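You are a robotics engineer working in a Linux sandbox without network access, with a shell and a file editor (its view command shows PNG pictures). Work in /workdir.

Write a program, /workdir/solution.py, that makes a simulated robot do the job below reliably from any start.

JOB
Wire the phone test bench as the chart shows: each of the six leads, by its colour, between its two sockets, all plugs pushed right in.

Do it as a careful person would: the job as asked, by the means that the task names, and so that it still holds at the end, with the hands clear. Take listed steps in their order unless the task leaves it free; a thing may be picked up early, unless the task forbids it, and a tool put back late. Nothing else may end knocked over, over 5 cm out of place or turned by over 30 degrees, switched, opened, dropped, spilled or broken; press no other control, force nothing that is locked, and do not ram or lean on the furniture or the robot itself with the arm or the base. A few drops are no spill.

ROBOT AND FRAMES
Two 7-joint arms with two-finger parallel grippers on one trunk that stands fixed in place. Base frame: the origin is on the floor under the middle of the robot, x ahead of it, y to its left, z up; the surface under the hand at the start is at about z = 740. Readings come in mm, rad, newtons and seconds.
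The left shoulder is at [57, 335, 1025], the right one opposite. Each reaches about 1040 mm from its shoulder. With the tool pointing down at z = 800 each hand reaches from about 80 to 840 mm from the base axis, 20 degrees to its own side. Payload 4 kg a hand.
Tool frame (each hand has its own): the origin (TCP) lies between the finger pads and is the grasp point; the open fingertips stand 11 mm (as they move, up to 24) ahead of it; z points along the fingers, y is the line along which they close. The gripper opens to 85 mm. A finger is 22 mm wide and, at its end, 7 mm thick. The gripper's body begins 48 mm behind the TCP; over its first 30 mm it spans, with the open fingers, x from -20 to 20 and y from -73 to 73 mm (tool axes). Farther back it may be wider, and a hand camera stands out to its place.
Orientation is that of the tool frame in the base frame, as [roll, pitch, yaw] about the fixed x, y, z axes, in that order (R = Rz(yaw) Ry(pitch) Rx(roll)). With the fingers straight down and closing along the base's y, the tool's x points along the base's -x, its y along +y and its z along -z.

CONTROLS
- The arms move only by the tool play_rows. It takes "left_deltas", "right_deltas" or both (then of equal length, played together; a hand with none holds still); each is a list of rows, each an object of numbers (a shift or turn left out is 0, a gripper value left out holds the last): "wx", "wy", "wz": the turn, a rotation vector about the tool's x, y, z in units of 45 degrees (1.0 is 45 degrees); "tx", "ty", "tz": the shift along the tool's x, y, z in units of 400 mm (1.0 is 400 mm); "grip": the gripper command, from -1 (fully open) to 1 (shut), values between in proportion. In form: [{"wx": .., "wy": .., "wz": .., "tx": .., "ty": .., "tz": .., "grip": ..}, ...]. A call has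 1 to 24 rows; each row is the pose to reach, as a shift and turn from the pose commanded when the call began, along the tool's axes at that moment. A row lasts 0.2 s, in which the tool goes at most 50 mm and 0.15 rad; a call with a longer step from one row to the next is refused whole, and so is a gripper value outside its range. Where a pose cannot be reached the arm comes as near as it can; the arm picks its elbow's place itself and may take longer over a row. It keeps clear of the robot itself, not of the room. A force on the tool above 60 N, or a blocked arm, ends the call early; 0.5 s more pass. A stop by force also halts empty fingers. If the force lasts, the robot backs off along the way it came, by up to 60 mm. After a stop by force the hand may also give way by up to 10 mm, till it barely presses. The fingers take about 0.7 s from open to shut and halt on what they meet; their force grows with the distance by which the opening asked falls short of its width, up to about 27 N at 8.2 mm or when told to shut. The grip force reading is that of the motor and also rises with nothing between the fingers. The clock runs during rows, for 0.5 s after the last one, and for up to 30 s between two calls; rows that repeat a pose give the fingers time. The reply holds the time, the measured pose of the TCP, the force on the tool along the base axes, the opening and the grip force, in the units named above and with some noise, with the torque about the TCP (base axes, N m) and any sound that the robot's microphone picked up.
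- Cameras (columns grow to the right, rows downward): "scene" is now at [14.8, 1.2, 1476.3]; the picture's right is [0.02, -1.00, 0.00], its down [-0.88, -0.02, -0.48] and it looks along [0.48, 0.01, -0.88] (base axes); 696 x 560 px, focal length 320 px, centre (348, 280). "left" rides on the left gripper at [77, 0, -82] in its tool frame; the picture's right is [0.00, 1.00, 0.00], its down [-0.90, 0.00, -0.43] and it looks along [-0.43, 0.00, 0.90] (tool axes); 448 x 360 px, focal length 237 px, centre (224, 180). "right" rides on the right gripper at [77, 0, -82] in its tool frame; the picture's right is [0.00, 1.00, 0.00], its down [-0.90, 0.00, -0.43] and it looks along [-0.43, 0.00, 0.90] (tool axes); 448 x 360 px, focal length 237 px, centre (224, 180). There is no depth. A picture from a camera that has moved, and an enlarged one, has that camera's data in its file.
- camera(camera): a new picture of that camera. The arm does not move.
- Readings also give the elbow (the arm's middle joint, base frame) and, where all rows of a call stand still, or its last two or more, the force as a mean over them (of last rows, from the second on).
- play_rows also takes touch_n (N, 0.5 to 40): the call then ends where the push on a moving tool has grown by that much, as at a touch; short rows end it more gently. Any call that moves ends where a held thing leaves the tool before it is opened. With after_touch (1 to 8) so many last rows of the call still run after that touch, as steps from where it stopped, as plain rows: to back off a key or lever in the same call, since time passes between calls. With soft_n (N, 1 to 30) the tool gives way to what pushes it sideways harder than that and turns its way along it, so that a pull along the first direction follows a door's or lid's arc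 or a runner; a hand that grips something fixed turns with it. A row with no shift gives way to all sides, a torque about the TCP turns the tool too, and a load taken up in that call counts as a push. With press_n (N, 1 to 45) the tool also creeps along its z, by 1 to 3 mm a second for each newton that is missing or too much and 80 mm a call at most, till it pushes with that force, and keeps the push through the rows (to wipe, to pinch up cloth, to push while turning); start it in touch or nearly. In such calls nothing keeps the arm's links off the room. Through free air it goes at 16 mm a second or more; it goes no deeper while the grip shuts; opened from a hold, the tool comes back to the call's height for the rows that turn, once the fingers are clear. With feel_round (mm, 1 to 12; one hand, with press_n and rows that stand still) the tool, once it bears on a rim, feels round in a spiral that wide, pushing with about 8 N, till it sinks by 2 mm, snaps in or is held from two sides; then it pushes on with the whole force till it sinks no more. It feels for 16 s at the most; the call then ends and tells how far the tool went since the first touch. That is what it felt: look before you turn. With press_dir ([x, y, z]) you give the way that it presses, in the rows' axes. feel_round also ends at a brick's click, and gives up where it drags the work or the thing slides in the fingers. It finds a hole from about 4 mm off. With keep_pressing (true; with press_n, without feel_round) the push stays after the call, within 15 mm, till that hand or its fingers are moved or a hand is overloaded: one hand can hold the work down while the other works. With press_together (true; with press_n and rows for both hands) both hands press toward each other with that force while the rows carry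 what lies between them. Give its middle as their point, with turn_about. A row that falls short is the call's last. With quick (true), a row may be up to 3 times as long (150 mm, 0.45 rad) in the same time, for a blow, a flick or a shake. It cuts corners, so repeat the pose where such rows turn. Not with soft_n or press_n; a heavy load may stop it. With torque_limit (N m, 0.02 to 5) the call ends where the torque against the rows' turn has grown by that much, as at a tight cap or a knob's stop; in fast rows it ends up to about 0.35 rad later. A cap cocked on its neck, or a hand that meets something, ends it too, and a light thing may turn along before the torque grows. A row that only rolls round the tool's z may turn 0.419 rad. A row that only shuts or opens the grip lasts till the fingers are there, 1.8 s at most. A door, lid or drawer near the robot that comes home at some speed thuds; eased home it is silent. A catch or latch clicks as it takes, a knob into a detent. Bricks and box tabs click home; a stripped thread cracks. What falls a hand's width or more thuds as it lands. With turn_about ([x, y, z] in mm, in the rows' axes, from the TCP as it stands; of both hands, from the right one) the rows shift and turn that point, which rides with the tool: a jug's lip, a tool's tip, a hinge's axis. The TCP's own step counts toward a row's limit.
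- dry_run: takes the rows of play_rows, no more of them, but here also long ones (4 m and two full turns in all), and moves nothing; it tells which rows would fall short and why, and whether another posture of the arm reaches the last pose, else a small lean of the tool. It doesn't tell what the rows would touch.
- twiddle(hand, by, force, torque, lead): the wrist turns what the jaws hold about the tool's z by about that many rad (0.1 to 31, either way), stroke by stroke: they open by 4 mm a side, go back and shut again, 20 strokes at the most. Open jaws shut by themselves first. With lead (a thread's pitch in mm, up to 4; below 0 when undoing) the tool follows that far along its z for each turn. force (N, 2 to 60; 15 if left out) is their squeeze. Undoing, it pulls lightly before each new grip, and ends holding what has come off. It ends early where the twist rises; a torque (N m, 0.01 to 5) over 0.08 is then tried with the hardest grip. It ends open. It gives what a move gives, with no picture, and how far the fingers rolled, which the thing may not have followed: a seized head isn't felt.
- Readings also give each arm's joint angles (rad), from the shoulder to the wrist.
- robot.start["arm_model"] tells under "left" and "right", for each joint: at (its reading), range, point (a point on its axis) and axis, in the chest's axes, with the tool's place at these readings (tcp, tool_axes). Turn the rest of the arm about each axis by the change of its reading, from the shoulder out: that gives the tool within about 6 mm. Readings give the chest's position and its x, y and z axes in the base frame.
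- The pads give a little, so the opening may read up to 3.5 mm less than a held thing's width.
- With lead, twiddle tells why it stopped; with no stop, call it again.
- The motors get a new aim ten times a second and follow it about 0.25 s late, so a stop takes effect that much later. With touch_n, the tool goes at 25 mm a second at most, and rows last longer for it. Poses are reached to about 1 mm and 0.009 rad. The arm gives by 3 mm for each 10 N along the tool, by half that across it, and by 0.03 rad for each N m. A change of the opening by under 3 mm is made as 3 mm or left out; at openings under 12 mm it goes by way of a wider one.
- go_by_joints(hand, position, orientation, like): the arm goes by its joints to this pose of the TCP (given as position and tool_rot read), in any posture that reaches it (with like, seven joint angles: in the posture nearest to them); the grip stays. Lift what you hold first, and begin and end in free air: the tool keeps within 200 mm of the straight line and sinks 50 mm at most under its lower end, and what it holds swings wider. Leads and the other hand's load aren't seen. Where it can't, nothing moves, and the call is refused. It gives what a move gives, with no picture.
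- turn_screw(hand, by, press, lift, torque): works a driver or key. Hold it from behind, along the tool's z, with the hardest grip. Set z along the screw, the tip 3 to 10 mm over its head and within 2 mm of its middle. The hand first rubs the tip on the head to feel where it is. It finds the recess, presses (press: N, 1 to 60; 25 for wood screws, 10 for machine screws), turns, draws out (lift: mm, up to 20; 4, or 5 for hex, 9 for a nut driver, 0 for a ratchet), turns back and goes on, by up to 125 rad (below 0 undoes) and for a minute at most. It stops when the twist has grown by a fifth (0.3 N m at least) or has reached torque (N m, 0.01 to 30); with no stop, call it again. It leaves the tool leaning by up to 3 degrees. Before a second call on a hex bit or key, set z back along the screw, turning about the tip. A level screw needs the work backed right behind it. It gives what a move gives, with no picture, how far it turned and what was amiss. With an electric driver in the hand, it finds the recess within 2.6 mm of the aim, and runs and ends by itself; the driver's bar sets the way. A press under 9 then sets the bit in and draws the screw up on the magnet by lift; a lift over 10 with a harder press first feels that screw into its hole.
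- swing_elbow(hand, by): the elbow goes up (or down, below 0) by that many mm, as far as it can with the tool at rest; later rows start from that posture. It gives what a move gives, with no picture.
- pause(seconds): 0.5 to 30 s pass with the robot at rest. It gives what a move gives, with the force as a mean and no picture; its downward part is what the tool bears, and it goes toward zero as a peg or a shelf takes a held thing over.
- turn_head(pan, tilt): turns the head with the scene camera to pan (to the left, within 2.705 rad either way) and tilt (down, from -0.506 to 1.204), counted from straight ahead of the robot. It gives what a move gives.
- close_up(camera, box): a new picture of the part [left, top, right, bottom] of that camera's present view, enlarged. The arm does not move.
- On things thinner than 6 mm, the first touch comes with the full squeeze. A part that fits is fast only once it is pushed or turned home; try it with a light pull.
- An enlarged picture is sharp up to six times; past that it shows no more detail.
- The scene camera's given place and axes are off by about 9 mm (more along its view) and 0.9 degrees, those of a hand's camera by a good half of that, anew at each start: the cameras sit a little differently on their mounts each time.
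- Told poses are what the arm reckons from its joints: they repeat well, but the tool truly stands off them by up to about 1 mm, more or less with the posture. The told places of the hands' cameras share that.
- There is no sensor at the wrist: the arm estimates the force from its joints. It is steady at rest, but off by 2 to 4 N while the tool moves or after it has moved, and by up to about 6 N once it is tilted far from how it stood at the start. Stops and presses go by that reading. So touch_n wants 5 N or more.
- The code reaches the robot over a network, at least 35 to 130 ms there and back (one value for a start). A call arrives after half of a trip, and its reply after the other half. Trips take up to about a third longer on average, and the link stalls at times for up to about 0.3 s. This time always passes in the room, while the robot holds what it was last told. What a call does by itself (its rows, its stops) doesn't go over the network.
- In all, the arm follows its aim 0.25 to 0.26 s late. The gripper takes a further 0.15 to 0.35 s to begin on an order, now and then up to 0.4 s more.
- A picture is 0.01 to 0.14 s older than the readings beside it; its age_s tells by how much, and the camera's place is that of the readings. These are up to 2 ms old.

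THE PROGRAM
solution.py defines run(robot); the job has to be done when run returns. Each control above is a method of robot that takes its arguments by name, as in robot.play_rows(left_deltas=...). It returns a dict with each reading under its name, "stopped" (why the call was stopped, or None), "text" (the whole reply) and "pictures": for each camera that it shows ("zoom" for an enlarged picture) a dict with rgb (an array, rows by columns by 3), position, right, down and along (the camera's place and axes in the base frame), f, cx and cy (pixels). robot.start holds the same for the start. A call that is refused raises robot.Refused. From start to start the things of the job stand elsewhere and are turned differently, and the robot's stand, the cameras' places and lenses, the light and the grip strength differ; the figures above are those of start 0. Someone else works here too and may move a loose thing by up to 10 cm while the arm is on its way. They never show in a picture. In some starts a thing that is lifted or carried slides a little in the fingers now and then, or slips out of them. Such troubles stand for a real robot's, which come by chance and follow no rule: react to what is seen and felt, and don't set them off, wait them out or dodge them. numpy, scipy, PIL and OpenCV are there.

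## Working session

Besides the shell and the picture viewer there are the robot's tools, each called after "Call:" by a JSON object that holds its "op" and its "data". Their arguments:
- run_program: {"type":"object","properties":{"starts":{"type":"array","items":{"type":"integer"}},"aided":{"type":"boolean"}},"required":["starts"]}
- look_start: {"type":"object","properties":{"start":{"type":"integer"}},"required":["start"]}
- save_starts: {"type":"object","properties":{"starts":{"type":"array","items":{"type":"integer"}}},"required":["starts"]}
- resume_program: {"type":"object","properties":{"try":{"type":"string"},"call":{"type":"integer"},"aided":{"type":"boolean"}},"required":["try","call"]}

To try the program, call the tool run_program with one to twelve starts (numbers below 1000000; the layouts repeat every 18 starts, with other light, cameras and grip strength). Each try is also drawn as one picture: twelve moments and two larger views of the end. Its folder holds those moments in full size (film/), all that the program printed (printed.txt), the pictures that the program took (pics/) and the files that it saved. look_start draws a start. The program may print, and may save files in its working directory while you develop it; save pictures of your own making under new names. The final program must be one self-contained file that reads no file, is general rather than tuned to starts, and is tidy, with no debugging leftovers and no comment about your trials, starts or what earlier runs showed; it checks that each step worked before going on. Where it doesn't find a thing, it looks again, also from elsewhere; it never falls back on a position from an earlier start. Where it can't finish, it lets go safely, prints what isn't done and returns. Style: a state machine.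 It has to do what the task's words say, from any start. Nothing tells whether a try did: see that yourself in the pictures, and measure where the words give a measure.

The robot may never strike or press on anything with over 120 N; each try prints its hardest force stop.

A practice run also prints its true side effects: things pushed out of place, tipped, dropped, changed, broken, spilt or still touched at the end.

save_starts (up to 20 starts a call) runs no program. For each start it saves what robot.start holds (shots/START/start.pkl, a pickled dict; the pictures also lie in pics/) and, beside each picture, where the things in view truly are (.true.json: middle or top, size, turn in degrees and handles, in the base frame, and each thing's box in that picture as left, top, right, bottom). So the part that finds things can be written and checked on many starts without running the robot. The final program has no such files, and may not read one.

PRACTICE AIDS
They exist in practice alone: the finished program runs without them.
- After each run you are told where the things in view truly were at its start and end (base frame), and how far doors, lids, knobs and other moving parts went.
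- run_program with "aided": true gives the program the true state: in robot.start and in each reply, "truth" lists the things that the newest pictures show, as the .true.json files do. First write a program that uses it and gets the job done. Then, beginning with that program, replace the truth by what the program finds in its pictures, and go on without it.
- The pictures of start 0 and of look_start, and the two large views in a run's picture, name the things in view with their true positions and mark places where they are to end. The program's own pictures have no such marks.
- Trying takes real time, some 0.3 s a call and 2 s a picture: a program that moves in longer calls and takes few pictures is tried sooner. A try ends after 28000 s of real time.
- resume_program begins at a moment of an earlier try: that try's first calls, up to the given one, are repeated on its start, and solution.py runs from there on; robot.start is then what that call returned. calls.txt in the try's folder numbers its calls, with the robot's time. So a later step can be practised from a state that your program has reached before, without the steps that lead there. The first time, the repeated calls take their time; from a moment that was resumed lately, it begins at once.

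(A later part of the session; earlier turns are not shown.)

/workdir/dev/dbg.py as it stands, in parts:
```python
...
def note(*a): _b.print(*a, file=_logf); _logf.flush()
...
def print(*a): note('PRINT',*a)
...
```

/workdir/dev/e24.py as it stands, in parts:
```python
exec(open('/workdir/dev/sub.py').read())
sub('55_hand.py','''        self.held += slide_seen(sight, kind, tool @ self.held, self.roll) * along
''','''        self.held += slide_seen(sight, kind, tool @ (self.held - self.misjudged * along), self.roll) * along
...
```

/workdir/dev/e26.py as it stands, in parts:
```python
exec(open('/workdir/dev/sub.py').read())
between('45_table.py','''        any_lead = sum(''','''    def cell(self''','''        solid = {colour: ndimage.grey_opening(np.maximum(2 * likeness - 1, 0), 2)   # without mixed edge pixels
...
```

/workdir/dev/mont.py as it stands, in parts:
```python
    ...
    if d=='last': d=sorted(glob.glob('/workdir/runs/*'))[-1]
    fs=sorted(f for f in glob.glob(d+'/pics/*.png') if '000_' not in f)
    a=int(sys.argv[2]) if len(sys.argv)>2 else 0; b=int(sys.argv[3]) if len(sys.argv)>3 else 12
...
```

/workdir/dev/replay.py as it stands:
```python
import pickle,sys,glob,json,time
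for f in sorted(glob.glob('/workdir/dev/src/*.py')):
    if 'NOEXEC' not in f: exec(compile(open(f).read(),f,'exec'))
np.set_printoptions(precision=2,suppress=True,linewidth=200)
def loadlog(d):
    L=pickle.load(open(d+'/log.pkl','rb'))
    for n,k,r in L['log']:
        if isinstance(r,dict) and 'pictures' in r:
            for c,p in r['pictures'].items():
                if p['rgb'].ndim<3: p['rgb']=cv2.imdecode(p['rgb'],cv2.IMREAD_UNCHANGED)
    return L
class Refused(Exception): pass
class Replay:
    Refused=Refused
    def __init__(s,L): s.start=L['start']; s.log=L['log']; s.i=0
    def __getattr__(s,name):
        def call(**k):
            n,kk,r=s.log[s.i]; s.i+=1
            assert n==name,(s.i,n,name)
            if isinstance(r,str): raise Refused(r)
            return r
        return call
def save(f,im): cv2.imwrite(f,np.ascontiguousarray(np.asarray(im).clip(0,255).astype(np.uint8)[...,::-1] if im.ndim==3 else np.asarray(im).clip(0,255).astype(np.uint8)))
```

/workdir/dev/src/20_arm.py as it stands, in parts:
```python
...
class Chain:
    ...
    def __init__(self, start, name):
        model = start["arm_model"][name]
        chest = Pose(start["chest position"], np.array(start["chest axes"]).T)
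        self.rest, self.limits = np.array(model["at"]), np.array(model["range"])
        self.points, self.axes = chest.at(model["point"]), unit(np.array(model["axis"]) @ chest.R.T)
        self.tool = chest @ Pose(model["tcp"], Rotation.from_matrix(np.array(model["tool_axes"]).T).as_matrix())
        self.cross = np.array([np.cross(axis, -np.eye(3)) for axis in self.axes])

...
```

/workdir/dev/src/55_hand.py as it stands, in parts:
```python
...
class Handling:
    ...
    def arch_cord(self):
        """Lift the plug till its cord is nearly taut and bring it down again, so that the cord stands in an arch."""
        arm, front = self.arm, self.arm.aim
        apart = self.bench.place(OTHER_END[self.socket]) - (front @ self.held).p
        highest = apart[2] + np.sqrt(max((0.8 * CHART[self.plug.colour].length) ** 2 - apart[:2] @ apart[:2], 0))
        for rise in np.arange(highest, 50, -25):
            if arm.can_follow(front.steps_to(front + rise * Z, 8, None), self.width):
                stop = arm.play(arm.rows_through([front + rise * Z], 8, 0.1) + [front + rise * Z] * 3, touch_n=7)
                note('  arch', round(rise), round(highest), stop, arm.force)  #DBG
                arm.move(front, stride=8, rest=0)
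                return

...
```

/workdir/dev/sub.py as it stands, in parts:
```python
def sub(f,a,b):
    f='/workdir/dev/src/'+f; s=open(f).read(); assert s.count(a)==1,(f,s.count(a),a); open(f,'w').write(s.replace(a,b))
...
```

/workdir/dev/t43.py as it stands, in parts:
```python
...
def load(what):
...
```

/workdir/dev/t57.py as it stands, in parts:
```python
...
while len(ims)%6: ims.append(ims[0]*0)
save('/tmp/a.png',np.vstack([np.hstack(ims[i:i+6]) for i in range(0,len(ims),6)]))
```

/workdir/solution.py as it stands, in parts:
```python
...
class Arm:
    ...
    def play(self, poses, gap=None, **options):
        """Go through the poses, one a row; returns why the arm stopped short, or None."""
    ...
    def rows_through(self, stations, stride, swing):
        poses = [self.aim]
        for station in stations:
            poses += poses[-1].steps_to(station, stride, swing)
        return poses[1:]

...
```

```bash
cd /workdir/dev; cat > /tmp/e.py <<'EOF'
exec(open('/workdir/dev/sub.py').read())
sub('55_hand.py',"""                stop = arm.play(arm.rows_through([front + rise * Z], 8, 0.1) + [front + rise * Z] * 3, touch_n=7)
                note('  arch', round(rise), round(highest), stop, arm.force)  #DBG""","""                arm.play(arm.rows_through([front + rise * Z], 8, 0.1) + [front + rise * Z] * 3, touch_n=7)
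                note('  arch', round(rise), round(highest), arm.reading['stopped'], arm.force)  #DBG""")
EOF
python3 /tmp/e.py; ./build.sh final; python3 lint.py | tail -5; grep -n -B3 -A2 '^# -----' ../solution.py | cut -c1-60 | head -80; awk 'length>120' ../solution.py | wc -l; cp -r src /tmp/src_031; cp ../solution.py /tmp/solution_031.py
```

```text
built
once __add__
once __matmul__
once __sub__
attrs never read set()
15-from scipy.sparse.csgraph import dijkstra
16-from scipy.spatial.transform import Rotation
17-
18:# -------------------------------------------------------
19-
20-X, Y, Z = np.eye(3)
--
76-    """A step did not work; the state machine decides how
77-
78-
79:# -------------------------------------------------------
80-
81-def unit(v):
--
140-DOWN = axes_from(-X, -Z)
141-
142-
143:# ------------------------------------------------------
144-
145-class Picture:
--
214-    return point + np.array(list(product((-1, 1), repeat
215-
216-
217:# ------------------------------------------------------
218-
219-FINGER_END = 23.5     # how far the nearly shut fingerti
--
529-            self.parked = True
530-
531-
532:# ------------------------------------------------------
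533-
534-def socket_outline(kind):
--
712-            raise Trouble(f"the {arm.name} camera does n
713-
714-
715:# ------------------------------------------------------
716-
717-# Colours as they look once the table top is balanced to
--
885-        pose = pose @ Pose(step[:3], Rotation.from_rotve
886-    agrees = clear * np.exp(-0.5 * ((found - slopes @ st
887-    return pose, float(agrees[part == 0].sum() / max((pa
888:# ------------------------------------------------------
889-
890-Plug = namedtuple("Plug", "colour kind pose score")
--
1036-        cells = np.vstack([cells, (cells[1:] + cells[:-
1037-        hidden = cells[self.likeness[upper][tuple(cells
1038-        return bool(np.any(np.linalg.norm(hidden[:, Non
1039:# -----------------------------------------------------
1040-
1041-HOVER = 80.0          # how high over its grasp the han
--
1211-        return [pose for _, pose in sorted(found, key=l
1212-
1213-
1214:# -----------------------------------------------------
1215-
1216-SNAG = 14.0   # a carried lead that pulls this hard (N)
--
1639-        self.arm.move(self.transfer.carry[-1], stride=8
1640-
1641-
1642:# -----------------------------------------------------
1643-
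1644-# Leads that lie close to the instruments come first, w
0
```

```bash
cd /workdir/dev; printf '\n\n' >> src/40_plugs.py; printf '\n\n' >> src/45_table.py; ./build.sh final; grep -n -B2 '^# -----' ../solution.py | cut -c1-30 | tr '\n' '|'; rm -rf /tmp/src_031; cp -r src /tmp/src_031; cp ../solution.py /tmp/solution_031.py
```

```text
built
16-from scipy.spatial.transfor|17-|18:# -------------------------|--|77-|78-|79:# -------------------------|--|141-|142-|143:# ------------------------|--|215-|216-|217:# ------------------------|--|530-|531-|532:# ------------------------|--|713-|714-|715:# ------------------------|--|888-|889-|890:# ------------------------|--|1041-|1042-|1043:# -----------------------|--|1216-|1217-|1218:# -----------------------|--|1644-|1645-|1646:# -----------------------|
```

Call:
{"op": "run_program", "data": {"starts": [106,107,108,109,110,111,112,113,114,115,116,117], "aided": false}}

```text
start 106: the program ran to its end; ended at 1132 s after 660 calls; force stops 0; side effects: none; picture: runs/031_start106/film.png
truly, at the start (base frame, mm): black lead middle [344.0, -107.0, 742.0]; black plug middle [346.0, 213.0, 745.0], turned -1.0 degrees; black plug middle [339.0, -426.0, 745.0], turned 179.0 degrees; green lead middle [372.0, 227.0, 743.0]; green plug middle [369.0, 376.0, 745.0], turned 1.0 degrees; green plug middle [374.0, 77.0, 745.0], turned -179.0 degrees; white lead middle [387.0, -249.0, 742.0]; white plug middle [392.0, -57.0, 744.0], turned -2.0 degrees; white plug middle [379.0, -441.0, 744.0], turned 178.0 degrees; red lead middle [457.0, 189.0, 743.0]; red plug middle [491.0, 345.0, 745.0], turned -13.0 degrees; red plug middle [420.0, 34.0, 745.0], turned 167.0 degrees; blue lead middle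 [481.0, -284.0, 742.0]; blue plug middle [435.0, -113.0, 744.0], turned 15.0 degrees; blue plug middle [524.0, -454.0, 744.0], turned -165.0 degrees; yellow lead middle [481.0, -54.0, 742.0]
truly, at the end (base frame, mm): black lead middle [550.0, -79.0, 806.0]; black plug middle [560.0, 157.0, 815.0], turned 89.0 degrees; black plug middle [560.0, -315.0, 785.0], turned 69.0 degrees; green lead middle [577.0, 260.0, 871.0]; green plug middle [560.0, 285.0, 781.0], turned 40.0 degrees; green plug middle [560.0, 195.0, 815.0], turned 90.0 degrees; white lead middle [570.0, -34.0, 830.0]; white plug middle [560.0, 78.0, 817.0], turned 90.0 degrees; white plug middle [561.0, -144.0, 785.0], turned 90.0 degrees; red lead middle [589.0, 69.0, 865.0]; red plug middle [560.0, 119.0, 815.0], turned 90.0 degrees; red plug middle [560.0, -11.0, 797.0], turned 90.0 degrees; blue lead middle [607.0, -279.0, 823.0]; blue plug middle [560.0, -186.0, 785.0], turned 91.0 degrees; blue plug middle [561.0, -369.0, 788.0], turned 90.0 degrees; yellow lead middle [610.0, -157.0, 840.0]
All twelve plugs are in.

start 107: the program ran to its end; ended at 2673 s after 1572 calls; force stops 0; side effects: none; picture: runs/031_start107/film.png
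truly, at the start (base frame, mm): black lead middle [519.0, 66.0, 742.0]; black plug middle [505.0, 385.0, 745.0], turned 2.0 degrees; black plug middle [531.0, -254.0, 745.0], turned -178.0 degrees; green lead middle [543.0, 247.0, 743.0]; green plug middle [550.0, 396.0, 745.0], turned -3.0 degrees; green plug middle [534.0, 97.0, 745.0], turned 177.0 degrees; white lead middle [587.0, -173.0, 742.0]; white plug middle [596.0, 18.0, 744.0], turned -3.0 degrees; white plug middle [576.0, -365.0, 744.0], turned 177.0 degrees; red lead middle [665.0, 176.0, 743.0]; red plug middle [660.0, 335.0, 745.0], turned 1.0 degrees; red plug middle [667.0, 16.0, 745.0], turned -179.0 degrees; blue lead middle [639.0, -234.0, 742.0]; blue plug middle [607.0, -60.0, 746.0], turned 12.0 degrees; blue plug middle [668.0, -408.0, 744.0], turned -169.0 degrees; yellow lead middle [656.0, -2.0, 742.0]
truly, at the end (base frame, mm): black lead middle [700.0, -25.0, 805.0]; black plug middle [710.0, 207.0, 815.0], turned 90.0 degrees; black plug middle [710.0, -265.0, 785.0], turned 90.0 degrees; green lead middle [721.0, 313.0, 872.0]; green plug middle [710.0, 335.0, 781.0], turned 91.0 degrees; green plug middle [710.0, 245.0, 815.0], turned 115.0 degrees; white lead middle [711.0, 21.0, 822.0]; white plug middle [710.0, 128.0, 817.0], turned -90.0 degrees; white plug middle [711.0, -94.0, 785.0], turned 90.0 degrees; red lead middle [743.0, 98.0, 870.0]; red plug middle [710.0, 169.0, 815.0], turned 90.0 degrees; red plug middle [710.0, 39.0, 797.0], turned 136.0 degrees; blue lead middle [739.0, -244.0, 804.0]; blue plug middle [710.0, -136.0, 785.0], turned 90.0 degrees; blue plug middle [710.0, -319.0, 788.0], turned 89.0 degrees; yellow lead middle [752.0, -106.0, 825.0]
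the white plug lies awkwardly
the white plug lies awkwardly
the blue plug does not go home in tester out
the blue plug does not go home in phone usb
the blue plug does not go home in phone usb
the blue plug does not go home in phone usb
All twelve plugs are in.

start 108: the program ran to its end; ended at 1121 s after 661 calls; force stops 0; side effects: none; picture: runs/031_start108/film.png
truly, at the start (base frame, mm): black lead middle [305.0, 22.0, 742.0]; black plug middle [310.0, 341.0, 745.0], turned -1.0 degrees; black plug middle [297.0, -298.0, 745.0], turned 179.0 degrees; green lead middle [342.0, 235.0, 743.0]; green plug middle [346.0, 384.0, 745.0], turned -2.0 degrees; green plug middle [335.0, 85.0, 745.0], turned 178.0 degrees; white lead middle [366.0, -236.0, 742.0]; white plug middle [355.0, -45.0, 744.0], turned 3.0 degrees; white plug middle [374.0, -428.0, 744.0], turned -177.0 degrees; red lead middle [442.0, 233.0, 744.0]; red plug middle [448.0, 386.0, 745.0], turned -19.0 degrees; red plug middle [484.0, 82.0, 746.0], turned -166.0 degrees; blue lead middle [393.0, -162.0, 742.0]; blue plug middle [390.0, 15.0, 744.0], turned 1.0 degrees; blue plug middle [394.0, -338.0, 744.0], turned -179.0 degrees; yellow lead middle [450.0, 78.0, 742.0]
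truly, at the end (base frame, mm): black lead middle [502.0, -24.0, 811.0]; black plug middle [510.0, 207.0, 815.0], turned 136.0 degrees; black plug middle [510.0, -265.0, 785.0], turned 67.0 degrees; green lead middle [516.0, 312.0, 873.0]; green plug middle [510.0, 335.0, 781.0], turned 40.0 degrees; green plug middle [510.0, 245.0, 815.0], turned 115.0 degrees; white lead middle [540.0, 2.0, 873.0]; white plug middle [510.0, 128.0, 817.0], turned 90.0 degrees; white plug middle [510.0, -94.0, 785.0], turned 90.0 degrees; red lead middle [545.0, 111.0, 864.0]; red plug middle [510.0, 169.0, 815.0], turned 115.0 degrees; red plug middle [510.0, 39.0, 797.0], turned -180.0 degrees; blue lead middle [551.0, -231.0, 811.0]; blue plug middle [510.0, -136.0, 785.0], turned 90.0 degrees; blue plug middle [510.0, -319.0, 788.0], turned 91.0 degrees; yellow lead middle [551.0, -101.0, 835.0]
the right arm did not arrive: stopped in row 7 (right hand): the held thing left the tool; the commanded pose is now the measured one
All twelve plugs are in.

start 109: the program ran to its end; ended at 1233 s after 697 calls; force stops 0; side effects: none; picture: runs/031_start109/film.png
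truly, at the start (base frame, mm): black lead middle [306.0, -31.0, 742.0]; black plug middle [286.0, 288.0, 745.0], turned 3.0 degrees; black plug middle [322.0, -350.0, 745.0], turned -177.0 degrees; green lead middle [345.0, 117.0, 743.0]; green plug middle [344.0, 266.0, 745.0], turned 0.0 degrees; green plug middle [344.0, -33.0, 745.0], turned 180.0 degrees; white lead middle [460.0, -323.0, 742.0]; white plug middle [454.0, -131.0, 744.0], turned 1.0 degrees; white plug middle [463.0, -515.0, 744.0], turned -179.0 degrees; red lead middle [438.0, 175.0, 743.0]; red plug middle [414.0, 332.0, 745.0], turned 8.0 degrees; red plug middle [461.0, 17.0, 745.0], turned -172.0 degrees; blue lead middle [385.0, -309.0, 742.0]; blue plug middle [381.0, -133.0, 744.0], turned 1.0 degrees; blue plug middle [386.0, -485.0, 744.0], turned -179.0 degrees; yellow lead middle [430.0, -91.0, 742.0]
truly, at the end (base frame, mm): black lead middle [499.0, -126.0, 808.0]; black plug middle [510.0, 107.0, 815.0], turned 90.0 degrees; black plug middle [510.0, -365.0, 785.0], turned 114.0 degrees; green lead middle [521.0, 213.0, 871.0]; green plug middle [510.0, 235.0, 781.0], turned 114.0 degrees; green plug middle [510.0, 145.0, 815.0], turned 115.0 degrees; white lead middle [516.0, -81.0, 823.0]; white plug middle [510.0, 28.0, 817.0], turned 89.0 degrees; white plug middle [510.0, -194.0, 785.0], turned 90.0 degrees; red lead middle [542.0, 10.0, 869.0]; red plug middle [510.0, 69.0, 815.0], turned 89.0 degrees; red plug middle [510.0, -61.0, 797.0], turned 174.0 degrees; blue lead middle [550.0, -333.0, 811.0]; blue plug middle [510.0, -236.0, 785.0], turned 89.0 degrees; blue plug middle [510.0, -419.0, 788.0], turned 89.0 degrees; yellow lead middle [552.0, -201.0, 832.0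]
the blue plug lies awkwardly
All twelve plugs are in.

start 110: the program ran to its end; ended at 1256 s after 707 calls; force stops 0; side effects: none; picture: runs/031_start110/film.png
truly, at the start (base frame, mm): black lead middle [494.0, 32.0, 742.0]; black plug middle [483.0, 352.0, 745.0], turned 2.0 degrees; black plug middle [502.0, -287.0, 745.0], turned -178.0 degrees; green lead middle [579.0, 255.0, 743.0]; green plug middle [580.0, 404.0, 745.0], turned -1.0 degrees; green plug middle [577.0, 105.0, 745.0], turned 179.0 degrees; white lead middle [521.0, -203.0, 742.0]; white plug middle [524.0, -12.0, 744.0], turned -1.0 degrees; white plug middle [514.0, -395.0, 744.0], turned 179.0 degrees; red lead middle [594.0, 172.0, 743.0]; red plug middle [597.0, 331.0, 745.0], turned -1.0 degrees; red plug middle [590.0, 12.0, 745.0], turned 179.0 degrees; blue lead middle [637.0, -240.0, 742.0]; blue plug middle [654.0, -65.0, 744.0], turned -3.0 degrees; blue plug middle [616.0, -414.0, 744.0], turned 174.0 degrees; yellow lead middle [638.0, -89.0, 743.0]
truly, at the end (base frame, mm): black lead middle [701.0, -73.0, 811.0]; black plug middle [710.0, 157.0, 815.0], turned 135.0 degrees; black plug middle [710.0, -315.0, 785.0], turned 91.0 degrees; green lead middle [733.0, 264.0, 860.0]; green plug middle [710.0, 285.0, 781.0], turned 116.0 degrees; green plug middle [710.0, 195.0, 815.0], turned 115.0 degrees; white lead middle [719.0, -36.0, 827.0]; white plug middle [710.0, 78.0, 817.0], turned 90.0 degrees; white plug middle [711.0, -144.0, 785.0], turned 90.0 degrees; red lead middle [713.0, 63.0, 823.0]; red plug middle [710.0, 119.0, 815.0], turned 115.0 degrees; red plug middle [710.0, -11.0, 797.0], turned 90.0 degrees; blue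 lead middle [753.0, -274.0, 813.0]; blue plug middle [710.0, -186.0, 785.0], turned 90.0 degrees; blue plug middle [710.0, -369.0, 788.0], turned 90.0 degrees; yellow lead middle [756.0, -164.0, 808.0]
All twelve plugs are in.

start 111: the program ran to its end; ended at 1113 s after 676 calls; force stops 0; side effects: none; picture: runs/031_start111/film.png
truly, at the start (base frame, mm): black lead middle [408.0, -59.0, 743.0]; black plug middle [474.0, 247.0, 745.0], turned -32.0 degrees; black plug middle [392.0, -377.0, 745.0], turned 178.0 degrees; green lead middle [414.0, 234.0, 743.0]; green plug middle [394.0, 383.0, 745.0], turned 7.0 degrees; green plug middle [432.0, 86.0, 745.0], turned -173.0 degrees; white lead middle [437.0, -273.0, 742.0]; white plug middle [431.0, -81.0, 744.0], turned 2.0 degrees; white plug middle [441.0, -465.0, 744.0], turned -179.0 degrees; red lead middle [520.0, 68.0, 744.0]; red plug middle [481.0, 220.0, 745.0], turned 0.0 degrees; red plug middle [579.0, -79.0, 745.0], turned -162.0 degrees; blue lead middle [511.0, -181.0, 742.0]; blue plug middle [498.0, -4.0, 744.0], turned 4.0 degrees; blue plug middle [514.0, -357.0, 744.0], turned -180.0 degrees; yellow lead middle [542.0, -47.0, 742.0]
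truly, at the end (base frame, mm): black lead middle [601.0, -79.0, 807.0]; black plug middle [610.0, 157.0, 815.0], turned 90.0 degrees; black plug middle [610.0, -315.0, 785.0], turned 21.0 degrees; green lead middle [625.0, 262.0, 871.0]; green plug middle [610.0, 285.0, 781.0], turned 90.0 degrees; green plug middle [610.0, 195.0, 815.0], turned 90.0 degrees; white lead middle [614.0, -45.0, 840.0]; white plug middle [610.0, 78.0, 817.0], turned 90.0 degrees; white plug middle [611.0, -144.0, 785.0], turned 90.0 degrees; red lead middle [643.0, 46.0, 870.0]; red plug middle [610.0, 119.0, 815.0], turned 90.0 degrees; red plug middle [610.0, -11.0, 797.0], turned 135.0 degrees; blue lead middle [626.0, -271.0, 868.0]; blue plug middle [610.0, -186.0, 785.0], turned 89.0 degrees; blue plug middle [610.0, -369.0, 788.0], turned 90.0 degrees; yellow lead middle [659.0, -165.0, 832.0]
All twelve plugs are in.

start 112: the program ran to its end; ended at 1050 s after 622 calls; force stops 0; side effects: none; picture: runs/031_start112/film.png
truly, at the start (base frame, mm): black lead middle [367.0, -35.0, 743.0]; black plug middle [354.0, 284.0, 745.0], turned -2.0 degrees; black plug middle [378.0, -355.0, 745.0], turned -178.0 degrees; green lead middle [367.0, 194.0, 743.0]; green plug middle [396.0, 341.0, 745.0], turned -11.0 degrees; green plug middle [337.0, 48.0, 745.0], turned 170.0 degrees; white lead middle [400.0, -238.0, 742.0]; white plug middle [394.0, -46.0, 744.0], turned 1.0 degrees; white plug middle [403.0, -430.0, 744.0], turned -179.0 degrees; red lead middle [485.0, 191.0, 743.0]; red plug middle [521.0, 346.0, 745.0], turned -13.0 degrees; red plug middle [447.0, 36.0, 745.0], turned 167.0 degrees; blue lead middle [473.0, -308.0, 742.0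]; blue plug middle [436.0, -135.0, 744.0], turned 12.0 degrees; blue plug middle [507.0, -480.0, 744.0], turned -168.0 degrees; yellow lead middle [494.0, -32.0, 742.0]
truly, at the end (base frame, mm): black lead middle [549.0, -127.0, 806.0]; black plug middle [560.0, 107.0, 815.0], turned 90.0 degrees; black plug middle [560.0, -365.0, 785.0], turned 115.0 degrees; green lead middle [577.0, 210.0, 870.0]; green plug middle [560.0, 235.0, 781.0], turned 116.0 degrees; green plug middle [560.0, 145.0, 815.0], turned 90.0 degrees; white lead middle [569.0, -86.0, 827.0]; white plug middle [560.0, 28.0, 817.0], turned 90.0 degrees; white plug middle [561.0, -194.0, 785.0], turned 91.0 degrees; red lead middle [561.0, 10.0, 821.0]; red plug middle [560.0, 69.0, 815.0], turned 90.0 degrees; red plug middle [560.0, -61.0, 797.0], turned 90.0 degrees; blue lead middle [601.0, -330.0, 811.0]; blue plug middle [560.0, -236.0, 785.0], turned 90.0 degrees; blue plug middle [560.0, -419.0, 788.0], turned 89.0 degrees; yellow lead middle [603.0, -203.0, 831.0]
All twelve plugs are in.

start 113: the program ran to its end; ended at 1328 s after 748 calls; force stops 0; side effects: none; picture: runs/031_start113/film.png
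truly, at the start (base frame, mm): black lead middle [311.0, -94.0, 742.0]; black plug middle [359.0, 217.0, 746.0], turned -30.0 degrees; black plug middle [296.0, -413.0, 745.0], turned 179.0 degrees; green lead middle [326.0, 225.0, 743.0]; green plug middle [326.0, 375.0, 745.0], turned -1.0 degrees; green plug middle [313.0, 78.0, 749.0], turned 168.0 degrees; white lead middle [348.0, -237.0, 742.0]; white plug middle [338.0, -45.0, 744.0], turned -2.0 degrees; white plug middle [371.0, -427.0, 744.0], turned -172.0 degrees; red lead middle [357.0, 150.0, 743.0]; red plug middle [309.0, 302.0, 746.0], turned 17.0 degrees; red plug middle [405.0, -2.0, 745.0], turned -163.0 degrees; blue lead middle [454.0, -226.0, 742.0]; blue plug middle [460.0, -49.0, 744.0], turned -2.0 degrees; blue plug middle [445.0, -401.0, 744.0], turned 178.0 degrees; yellow lead middle [420.0, 36.0, 742.0]
truly, at the end (base frame, mm): black lead middle [500.0, -79.0, 805.0]; black plug middle [510.0, 157.0, 815.0], turned 89.0 degrees; black plug middle [510.0, -315.0, 785.0], turned 45.0 degrees; green lead middle [521.0, 263.0, 871.0]; green plug middle [510.0, 285.0, 781.0], turned 115.0 degrees; green plug middle [510.0, 195.0, 815.0], turned 115.0 degrees; white lead middle [556.0, -38.0, 856.0]; white plug middle [510.0, 78.0, 817.0], turned 90.0 degrees; white plug middle [511.0, -144.0, 785.0], turned 90.0 degrees; red lead middle [515.0, 48.0, 819.0]; red plug middle [510.0, 119.0, 815.0], turned 0.0 degrees; red plug middle [510.0, -11.0, 797.0], turned 65.0 degrees; blue lead middle [553.0, -283.0, 818.0]; blue plug middle [510.0, -186.0, 785.0], turned 90.0 degrees; blue plug middle [510.0, -369.0, 788.0], turned 89.0 degrees; yellow lead middle [555.0, -153.0, 830.0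]
the blue plug lies awkwardly
the right arm did not arrive: stopped in row 3 (right hand): the held thing left the tool; the commanded pose is now the measured one
All twelve plugs are in.

start 114: the program ran to its end; ended at 1345 s after 745 calls; force stops 0; side effects: none; picture: runs/031_start114/film.png
truly, at the start (base frame, mm): black lead middle [363.0, -82.0, 742.0]; black plug middle [352.0, 237.0, 745.0], turned 2.0 degrees; black plug middle [371.0, -402.0, 745.0], turned -178.0 degrees; green lead middle [410.0, 195.0, 743.0]; green plug middle [395.0, 343.0, 745.0], turned 5.0 degrees; green plug middle [423.0, 45.0, 745.0], turned -175.0 degrees; white lead middle [491.0, -320.0, 742.0]; white plug middle [514.0, -130.0, 744.0], turned -7.0 degrees; white plug middle [466.0, -511.0, 744.0], turned 173.0 degrees; red lead middle [478.0, 170.0, 743.0]; red plug middle [484.0, 329.0, 745.0], turned -3.0 degrees; red plug middle [469.0, 10.0, 745.0], turned 177.0 degrees; blue lead middle [438.0, -276.0, 742.0]; blue plug middle [437.0, -99.0, 744.0], turned 0.0 degrees; blue plug middle [437.0, -451.0, 744.0], turned -180.0 degrees; yellow lead middle [498.0, 7.0, 742.0]
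truly, at the end (base frame, mm): black lead middle [550.0, -127.0, 808.0]; black plug middle [560.0, 107.0, 815.0], turned 90.0 degrees; black plug middle [560.0, -365.0, 785.0], turned 45.0 degrees; green lead middle [570.0, 212.0, 872.0]; green plug middle [560.0, 235.0, 781.0], turned 115.0 degrees; green plug middle [560.0, 145.0, 815.0], turned 114.0 degrees; white lead middle [573.0, -86.0, 830.0]; white plug middle [560.0, 28.0, 817.0], turned 89.0 degrees; white plug middle [560.0, -194.0, 785.0], turned 90.0 degrees; red lead middle [590.0, 9.0, 873.0]; red plug middle [560.0, 69.0, 815.0], turned 90.0 degrees; red plug middle [560.0, -61.0, 797.0], turned 143.0 degrees; blue lead middle [587.0, -327.0, 863.0]; blue plug middle [560.0, -236.0, 785.0], turned 90.0 degrees; blue plug middle [560.0, -419.0, 788.0], turned 89.0 degrees; yellow lead middle [610.0, -206.0, 820.0]
something is in the fingers' way
something is in the fingers' way
the white plug lies awkwardly
All twelve plugs are in.

start 115: the program ran to its end; ended at 1235 s after 684 calls; force stops 0; side effects: none; picture: runs/031_start115/film.png
truly, at the start (base frame, mm): black lead middle [380.0, -36.0, 742.0]; black plug middle [377.0, 284.0, 745.0], turned 0.0 degrees; black plug middle [381.0, -355.0, 745.0], turned -180.0 degrees; green lead middle [444.0, 254.0, 743.0]; green plug middle [459.0, 402.0, 745.0], turned -6.0 degrees; green plug middle [428.0, 105.0, 745.0], turned 174.0 degrees; white lead middle [521.0, -215.0, 742.0]; white plug middle [527.0, -24.0, 744.0], turned 5.0 degrees; white plug middle [492.0, -405.0, 744.0], turned 169.0 degrees; red lead middle [541.0, 298.0, 743.0]; red plug middle [573.0, 454.0, 745.0], turned -12.0 degrees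; red plug middle [506.0, 142.0, 745.0], turned 168.0 degrees; blue lead middle [470.0, -88.0, 742.0]; blue plug middle [465.0, 89.0, 744.0], turned 1.0 degrees; blue plug middle [473.0, -264.0, 744.0], turned -179.0 degrees; yellow lead middle [567.0, -54.0, 742.0]
truly, at the end (base frame, mm): black lead middle [601.0, -27.0, 806.0]; black plug middle [610.0, 207.0, 815.0], turned 90.0 degrees; black plug middle [610.0, -265.0, 785.0], turned 66.0 degrees; green lead middle [625.0, 311.0, 871.0]; green plug middle [610.0, 335.0, 781.0], turned 91.0 degrees; green plug middle [610.0, 245.0, 815.0], turned 90.0 degrees; white lead middle [624.0, 20.0, 837.0]; white plug middle [610.0, 128.0, 817.0], turned 90.0 degrees; white plug middle [611.0, -94.0, 785.0], turned 90.0 degrees; red lead middle [644.0, 118.0, 863.0]; red plug middle [610.0, 169.0, 815.0], turned 66.0 degrees; red plug middle [610.0, 39.0, 797.0], turned 90.0 degrees; blue lead middle [636.0, -224.0, 865.0]; blue plug middle [610.0, -136.0, 785.0], turned 90.0 degrees; blue plug middle [612.0, -319.0, 789.0], turned 90.0 degrees; yellow lead middle [653.0, -101.0, 835.0]
All twelve plugs are in.

start 116: the program ran to its end; ended at 1055 s after 650 calls; force stops 0; side effects: none; picture: runs/031_start116/film.png
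truly, at the start (base frame, mm): black lead middle [342.0, -43.0, 742.0]; black plug middle [368.0, 275.0, 745.0], turned -5.0 degrees; black plug middle [312.0, -362.0, 745.0], turned 175.0 degrees; green lead middle [321.0, 272.0, 743.0]; green plug middle [309.0, 421.0, 745.0], turned 4.0 degrees; green plug middle [331.0, 122.0, 745.0], turned -176.0 degrees; white lead middle [383.0, -177.0, 743.0]; white plug middle [360.0, 13.0, 744.0], turned 7.0 degrees; white plug middle [423.0, -364.0, 744.0], turned -159.0 degrees; red lead middle [404.0, 289.0, 743.0]; red plug middle [428.0, 446.0, 745.0], turned -9.0 degrees; red plug middle [378.0, 131.0, 745.0], turned 171.0 degrees; blue lead middle [396.0, -258.0, 742.0]; blue plug middle [392.0, -85.0, 744.0], turned 13.0 degrees; blue plug middle [390.0, -432.0, 744.0], turned -177.0 degrees; yellow lead middle [417.0, -25.0, 742.0]
truly, at the end (base frame, mm): black lead middle [500.0, -29.0, 806.0]; black plug middle [510.0, 207.0, 815.0], turned 90.0 degrees; black plug middle [510.0, -265.0, 785.0], turned 46.0 degrees; green lead middle [513.0, 312.0, 873.0]; green plug middle [510.0, 335.0, 781.0], turned 40.0 degrees; green plug middle [510.0, 245.0, 815.0], turned 107.0 degrees; white lead middle [520.0, 16.0, 827.0]; white plug middle [510.0, 128.0, 817.0], turned 90.0 degrees; white plug middle [510.0, -94.0, 785.0], turned 90.0 degrees; red lead middle [510.0, 110.0, 821.0]; red plug middle [510.0, 169.0, 815.0], turned 90.0 degrees; red plug middle [510.0, 39.0, 797.0], turned 90.0 degrees; blue lead middle [552.0, -235.0, 833.0]; blue plug middle [510.0, -136.0, 785.0], turned 91.0 degrees; blue plug middle [510.0, -319.0, 788.0], turned 89.0 degrees; yellow lead middle [557.0, -103.0, 847.0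]
the left arm did not arrive: stopped in row 11 (left hand): the held thing left the tool; the commanded pose is now the measured one
All twelve plugs are in.

start 117: the program ran to its end; ended at 1285 s after 747 calls; force stops 0; side effects: none; picture: runs/031_start117/film.png
truly, at the start (base frame, mm): black lead middle [421.0, -8.0, 742.0]; black plug middle [405.0, 311.0, 745.0], turned 3.0 degrees; black plug middle [434.0, -327.0, 745.0], turned -177.0 degrees; green lead middle [455.0, 187.0, 743.0]; green plug middle [461.0, 336.0, 745.0], turned -2.0 degrees; green plug middle [448.0, 37.0, 745.0], turned 178.0 degrees; white lead middle [449.0, -256.0, 742.0]; white plug middle [445.0, -64.0, 744.0], turned 1.0 degrees; white plug middle [450.0, -448.0, 744.0], turned -179.0 degrees; red lead middle [541.0, 123.0, 743.0]; red plug middle [525.0, 282.0, 745.0], turned 6.0 degrees; red plug middle [556.0, -35.0, 745.0], turned -175.0 degrees; blue lead middle [491.0, -298.0, 742.0]; blue plug middle [498.0, -121.0, 744.0], turned -2.0 degrees; blue plug middle [483.0, -474.0, 744.0], turned 178.0 degrees; yellow lead middle [546.0, -57.0, 744.0]
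truly, at the end (base frame, mm): black lead middle [600.0, -73.0, 808.0]; black plug middle [610.0, 157.0, 815.0], turned 135.0 degrees; black plug middle [610.0, -315.0, 785.0], turned 90.0 degrees; green lead middle [627.0, 261.0, 871.0]; green plug middle [610.0, 285.0, 781.0], turned 90.0 degrees; green plug middle [610.0, 195.0, 815.0], turned 90.0 degrees; white lead middle [614.0, -45.0, 840.0]; white plug middle [610.0, 78.0, 817.0], turned 90.0 degrees; white plug middle [611.0, -144.0, 785.0], turned 92.0 degrees; red lead middle [653.0, 52.0, 850.0]; red plug middle [610.0, 119.0, 815.0], turned 90.0 degrees; red plug middle [610.0, -11.0, 797.0], turned 132.0 degrees; blue lead middle [646.0, -275.0, 854.0]; blue plug middle [611.0, -185.0, 785.0], turned 90.0 degrees; blue plug middle [611.0, -369.0, 788.0], turned 90.0 degrees; yellow lead middle [656.0, -154.0, 837.0]
the left arm did not arrive: stopped in row 5 (left hand): the held thing left the tool; the commanded pose is now the measured one
the left arm did not arrive: stopped in row 11 (left hand): the held thing left the tool; the commanded pose is now the measured one
All twelve plugs are in.
```

View /workdir/runs/031_start115/film.png

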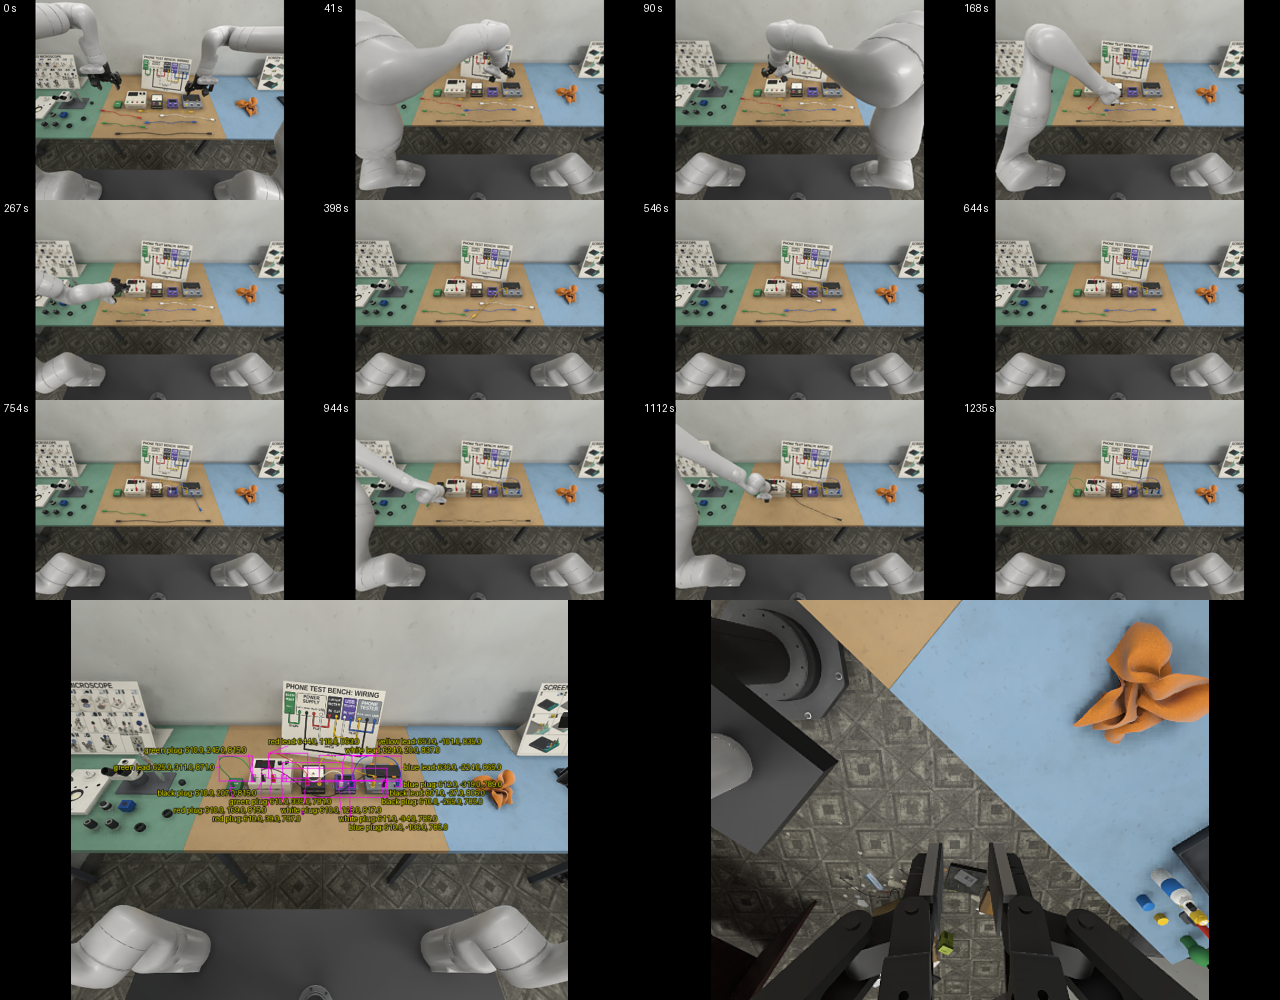

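```bash
cd /workdir/runs/031_start115; ls; ls film | head -20; ls pics | tail -30; tail -30 calls.txt | cut -c1-200
```

```text
calls.txt
film
film.png
pics
printed.txt
solution.py
00_0s.png
01_41s.png
02_90s.png
03_168s.png
04_267s.png
05_398s.png
06_546s.png
07_644s.png
08_754s.png
09_944s.png
10_1112s.png
11_1235s.png
697_zoom.json
697_zoom.png
698_zoom.json
698_zoom.png
727_scene.json
727_scene.png
728_zoom.json
728_zoom.png
729_zoom.json
729_zoom.png
730_zoom.json
730_zoom.png
731_zoom.json
731_zoom.png
732_zoom.json
732_zoom.png
733_zoom.json
733_zoom.png
734_zoom.json
734_zoom.png
735_zoom.json
735_zoom.png
736_zoom.json
736_zoom.png
737_zoom.json
737_zoom.png
738_zoom.json
738_zoom.png
739_zoom.json
739_zoom.png
655 1195.8 s play_rows
656 1196.9 s play_rows
657 1198.9 s play_rows
658 1200.4 s play_rows
659 1202.2 s play_rows
660 1203.3 s play_rows
661 1204.3 s play_rows
662 1205.4 s play_rows
663 1206.4 s play_rows
664 1207.5 s play_rows
665 1208.5 s play_rows
666 1210.0 s play_rows
667 1211.2 s play_rows
668 1213.9 s play_rows
669 1218.1 s play_rows
670 1220.9 s go_by_joints
671 1230.8 s go_by_joints
672 1231.0 s camera
673 1231.1 s close_up
674 1231.4 s close_up
675 1231.7 s close_up
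676 1232.0 s close_up
677 1232.4 s close_up
678 1232.7 s close_up
679 1233.0 s close_up
680 1233.3 s close_up
681 1233.6 s close_up
682 1233.9 s close_up
683 1234.2 s close_up
684 1234.5 s close_up
```

```bash
cd /workdir/dev; cat > fin.py <<'EOF'
import sys,glob,json,re,cv2,numpy as np
# montage of the last close-up of chosen sockets in final-build runs
run=sys.argv[1]; want=sys.argv[2].split(',')
S={"ep":(335,30),"se":(245,64),"sm":(207,64),"sp":(169,64),"su":(128,64),"mi":(39,46),"mo":(-9,46),"ti":(-94,31.5),"to":(-136,31.5),"pp":(-223,33),"pm":(-265,33),"pu":(-319,33)}
dirs=sorted(glob.glob(f'../runs/{run}_start*'),key=lambda d:int(d.split('start')[-1]))
if len(sys.argv)>3: dirs=[d for d in dirs if d.split('start')[-1] in sys.argv[3].split(',')]
cols=[]
for d in dirs:
    js=sorted(glob.glob(d+'/pics/*.json'),key=lambda f:int(re.findall(r'(\d+)_',f.split('/')[-1])[0]))
    last=max(i for i,f in enumerate(js) if f.endswith('_scene.json'))
    Z=[(f,json.load(open(f))) for f in js[last+1:]]
    # order the close-ups from left to right by their view centre
    def y(j):
        w,h=696,560
        ray=np.array(j['along'])+np.array(j['right'])*(w/2-j['cx'])/j['f']+np.array(j['down'])*(h/2-j['cy'])/j['f']
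        p=np.array(j['position']); return (p+ray*(800-p[2])/ray[2])[1]
    Z.sort(key=lambda z:-y(z[1]))
    col=[]
    for k in want:
        i=list(S).index(k)
        if len(Z)==12:
            im=cv2.imread(Z[i][0][:-5]+'.png'); h,w=im.shape[:2]
            im=im[h//2-130:h//2+130,w//2-90:w//2+90]
        else: im=np.zeros((260,180,3),np.uint8)
        s=float(sys.argv[4]) if len(sys.argv)>4 else 0.7
        im=cv2.resize(im,None,fx=s,fy=s,interpolation=cv2.INTER_CUBIC if s>1 else cv2.INTER_AREA)
        cv2.putText(im,d.split('start')[-1]+' '+k,(2,12),0,0.4,(0,0,255),1)
        col.append(im)
    cols.append(np.vstack(col))
cv2.imwrite('/tmp/a.png',np.hstack(cols))
EOF
python3 fin.py 031 mo,pp,pu,to; python3 -c "
import cv2;print(cv2.imread('/tmp/a.png').shape)"
```

```text
(728, 1512, 3)
```

View /tmp/a.png

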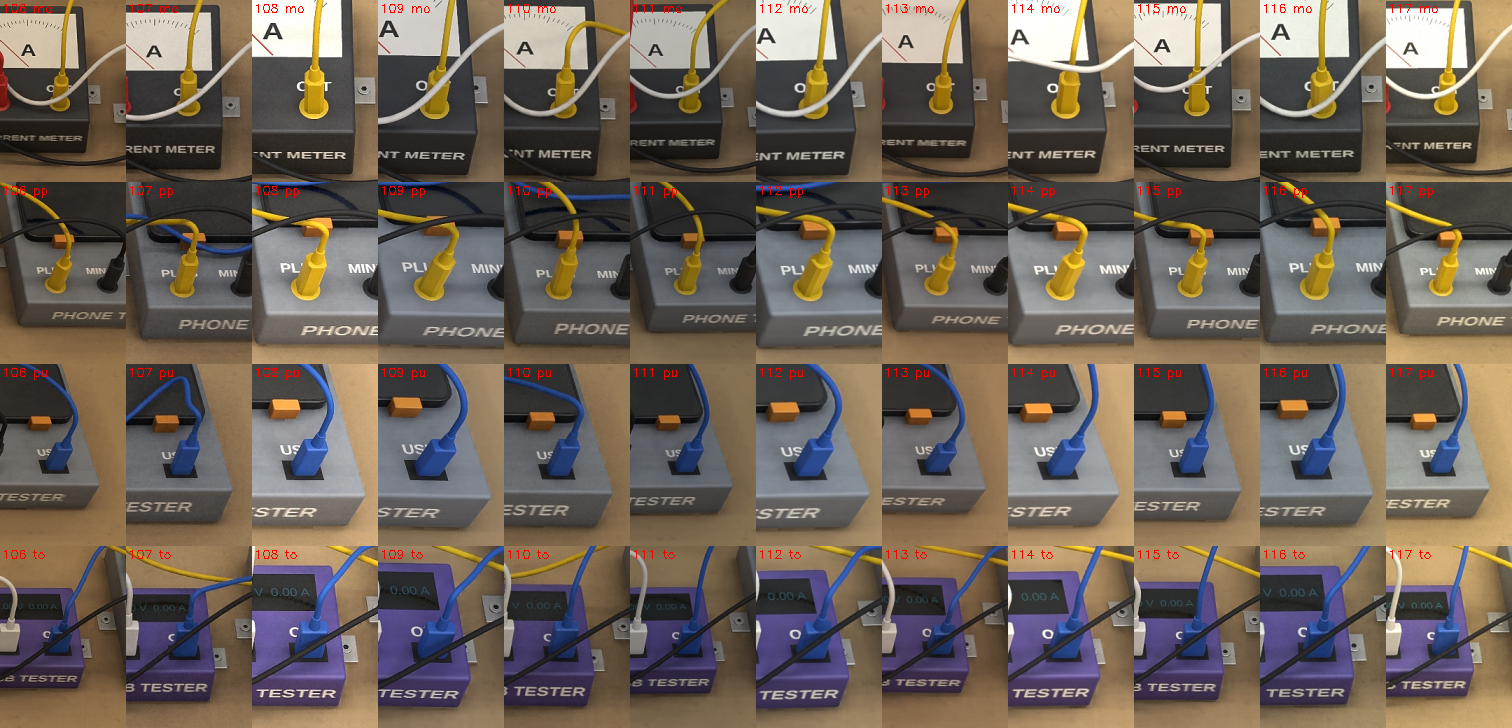

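```bash
cd /workdir/runs/031_start107; cat printed.txt | head -20; ls pics | grep png | wc -l; ls pics/*scene.png | sed 's/.*\///; s/_scene.png//' | sort -n | tr '\n' ' '; echo; grep -c . calls.txt; grep -n camera calls.txt | awk '{print $1,$2}' | sed 's/^[0-9]*://' | tr '\n' ';'; cat /workdir/dev/pv.py
```

```text
the white plug lies awkwardly
the white plug lies awkwardly
the blue plug does not go home in tester out
the blue plug does not go home in phone usb
the blue plug does not go home in phone usb
the blue plug does not go home in phone usb
All twelve plugs are in.
315
000 005 059 120 185 263 315 364 445 458 505 518 541 595 648 728 774 868 915 958 1003 1026 1146 1159 1235 1316 1411 1456 1502 1556 1619 
1572
4 8.7;48 94.8;98 203.1;157 290.8;228 428.5;278 501.8;325 572.2;403 702.3;416 720.5;461 812.0;474 830.5;496 875.9;549 954.4;601 1046.8;680 1154.2;725 1219.9;817 1374.6;863 1457.8;905 1545.3;949 1633.8;972 1691.9;1090 1892.0;1103 1935.2;1178 2040.0;1258 2160.1;1352 2306.2;1397 2394.4;1443 2469.5;1497 2559.4;1560 2671.1;# python3 pv.py run idx idx ... : montage of the pictures at/after those log indices
exec(open('replay.py').read())
def pics(run,ids,cols=4,out='/tmp/a.png'):
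    L=pickle.load(open(glob.glob('/workdir/runs/'+run)[0]+'/log.pkl','rb'))['log']; ims=[]
    for i in ids:
        n=1
        if isinstance(i,tuple): i,n=i
        while n:
            if isinstance(L[i][2],dict) and L[i][0] in('close_up','camera'):
                c,p=list(L[i][2]['pictures'].items())[0]; im=cv2.imdecode(p['rgb'],cv2.IMREAD_UNCHANGED)
                if im.shape[1]==448: im=im[::-1,::-1]
                im=cv2.resize(im,(448,360),interpolation=cv2.INTER_AREA).copy(); cv2.putText(im,f'{run[-2:]}:{i}',(3,14),0,0.5,(255,0,255)); ims.append(im); n-=1
            i+=1
    return ims
def sheet(ims,cols=4,out='/tmp/a.png'):
    while len(ims)%cols: ims.append(ims[0]*0)
    save(out,np.vstack([np.hstack(ims[i:i+cols]) for i in range(0,len(ims),cols)]))
if __name__=='__main__':
    ims=[]
    for a in sys.argv[1:]:
        if 'start' in a: run=a
        else: ims+=pics(run,[tuple(map(int,a.split('+'))) if '+' in a else int(a)])
    sheet(ims)
```

```bash
cd /workdir/dev; cat > pf.py <<'EOF'
import sys,glob,re,cv2,numpy as np
# python3 pf.py run n n+k ... : montage from a run's pics folder
d='/workdir/runs/'+sys.argv[1]
F=sorted(glob.glob(d+'/pics/*.png'),key=lambda f:int(f.split('/')[-1].split('_')[0]))
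N=[int(f.split('/')[-1].split('_')[0]) for f in F]
ims=[]
for a in sys.argv[2:]:
    i,k=(map(int,a.split('+')) if '+' in a else (int(a),1))
    j=next(j for j,n in enumerate(N) if n>=i)
    for f,n in zip(F[j:j+k],N[j:j+k]):
        im=cv2.imread(f)
        if im.shape[1]==448: im=im[::-1,::-1]
        im=cv2.resize(im,(380,306),interpolation=cv2.INTER_AREA).copy(); cv2.putText(im,str(n),(3,14),0,0.5,(255,0,255)); ims.append(im)
while len(ims)%4: ims.append(ims[0]*0)
cv2.imwrite('/tmp/a.png',np.vstack([np.hstack(ims[i:i+4]) for i in range(0,len(ims),4)]))
EOF
python3 pf.py 031_start107 651 731 777 871 918 961 1006 1029 1149 1162 1238 1319 1414 1459 1505 1559
```

```text
(no output)
```

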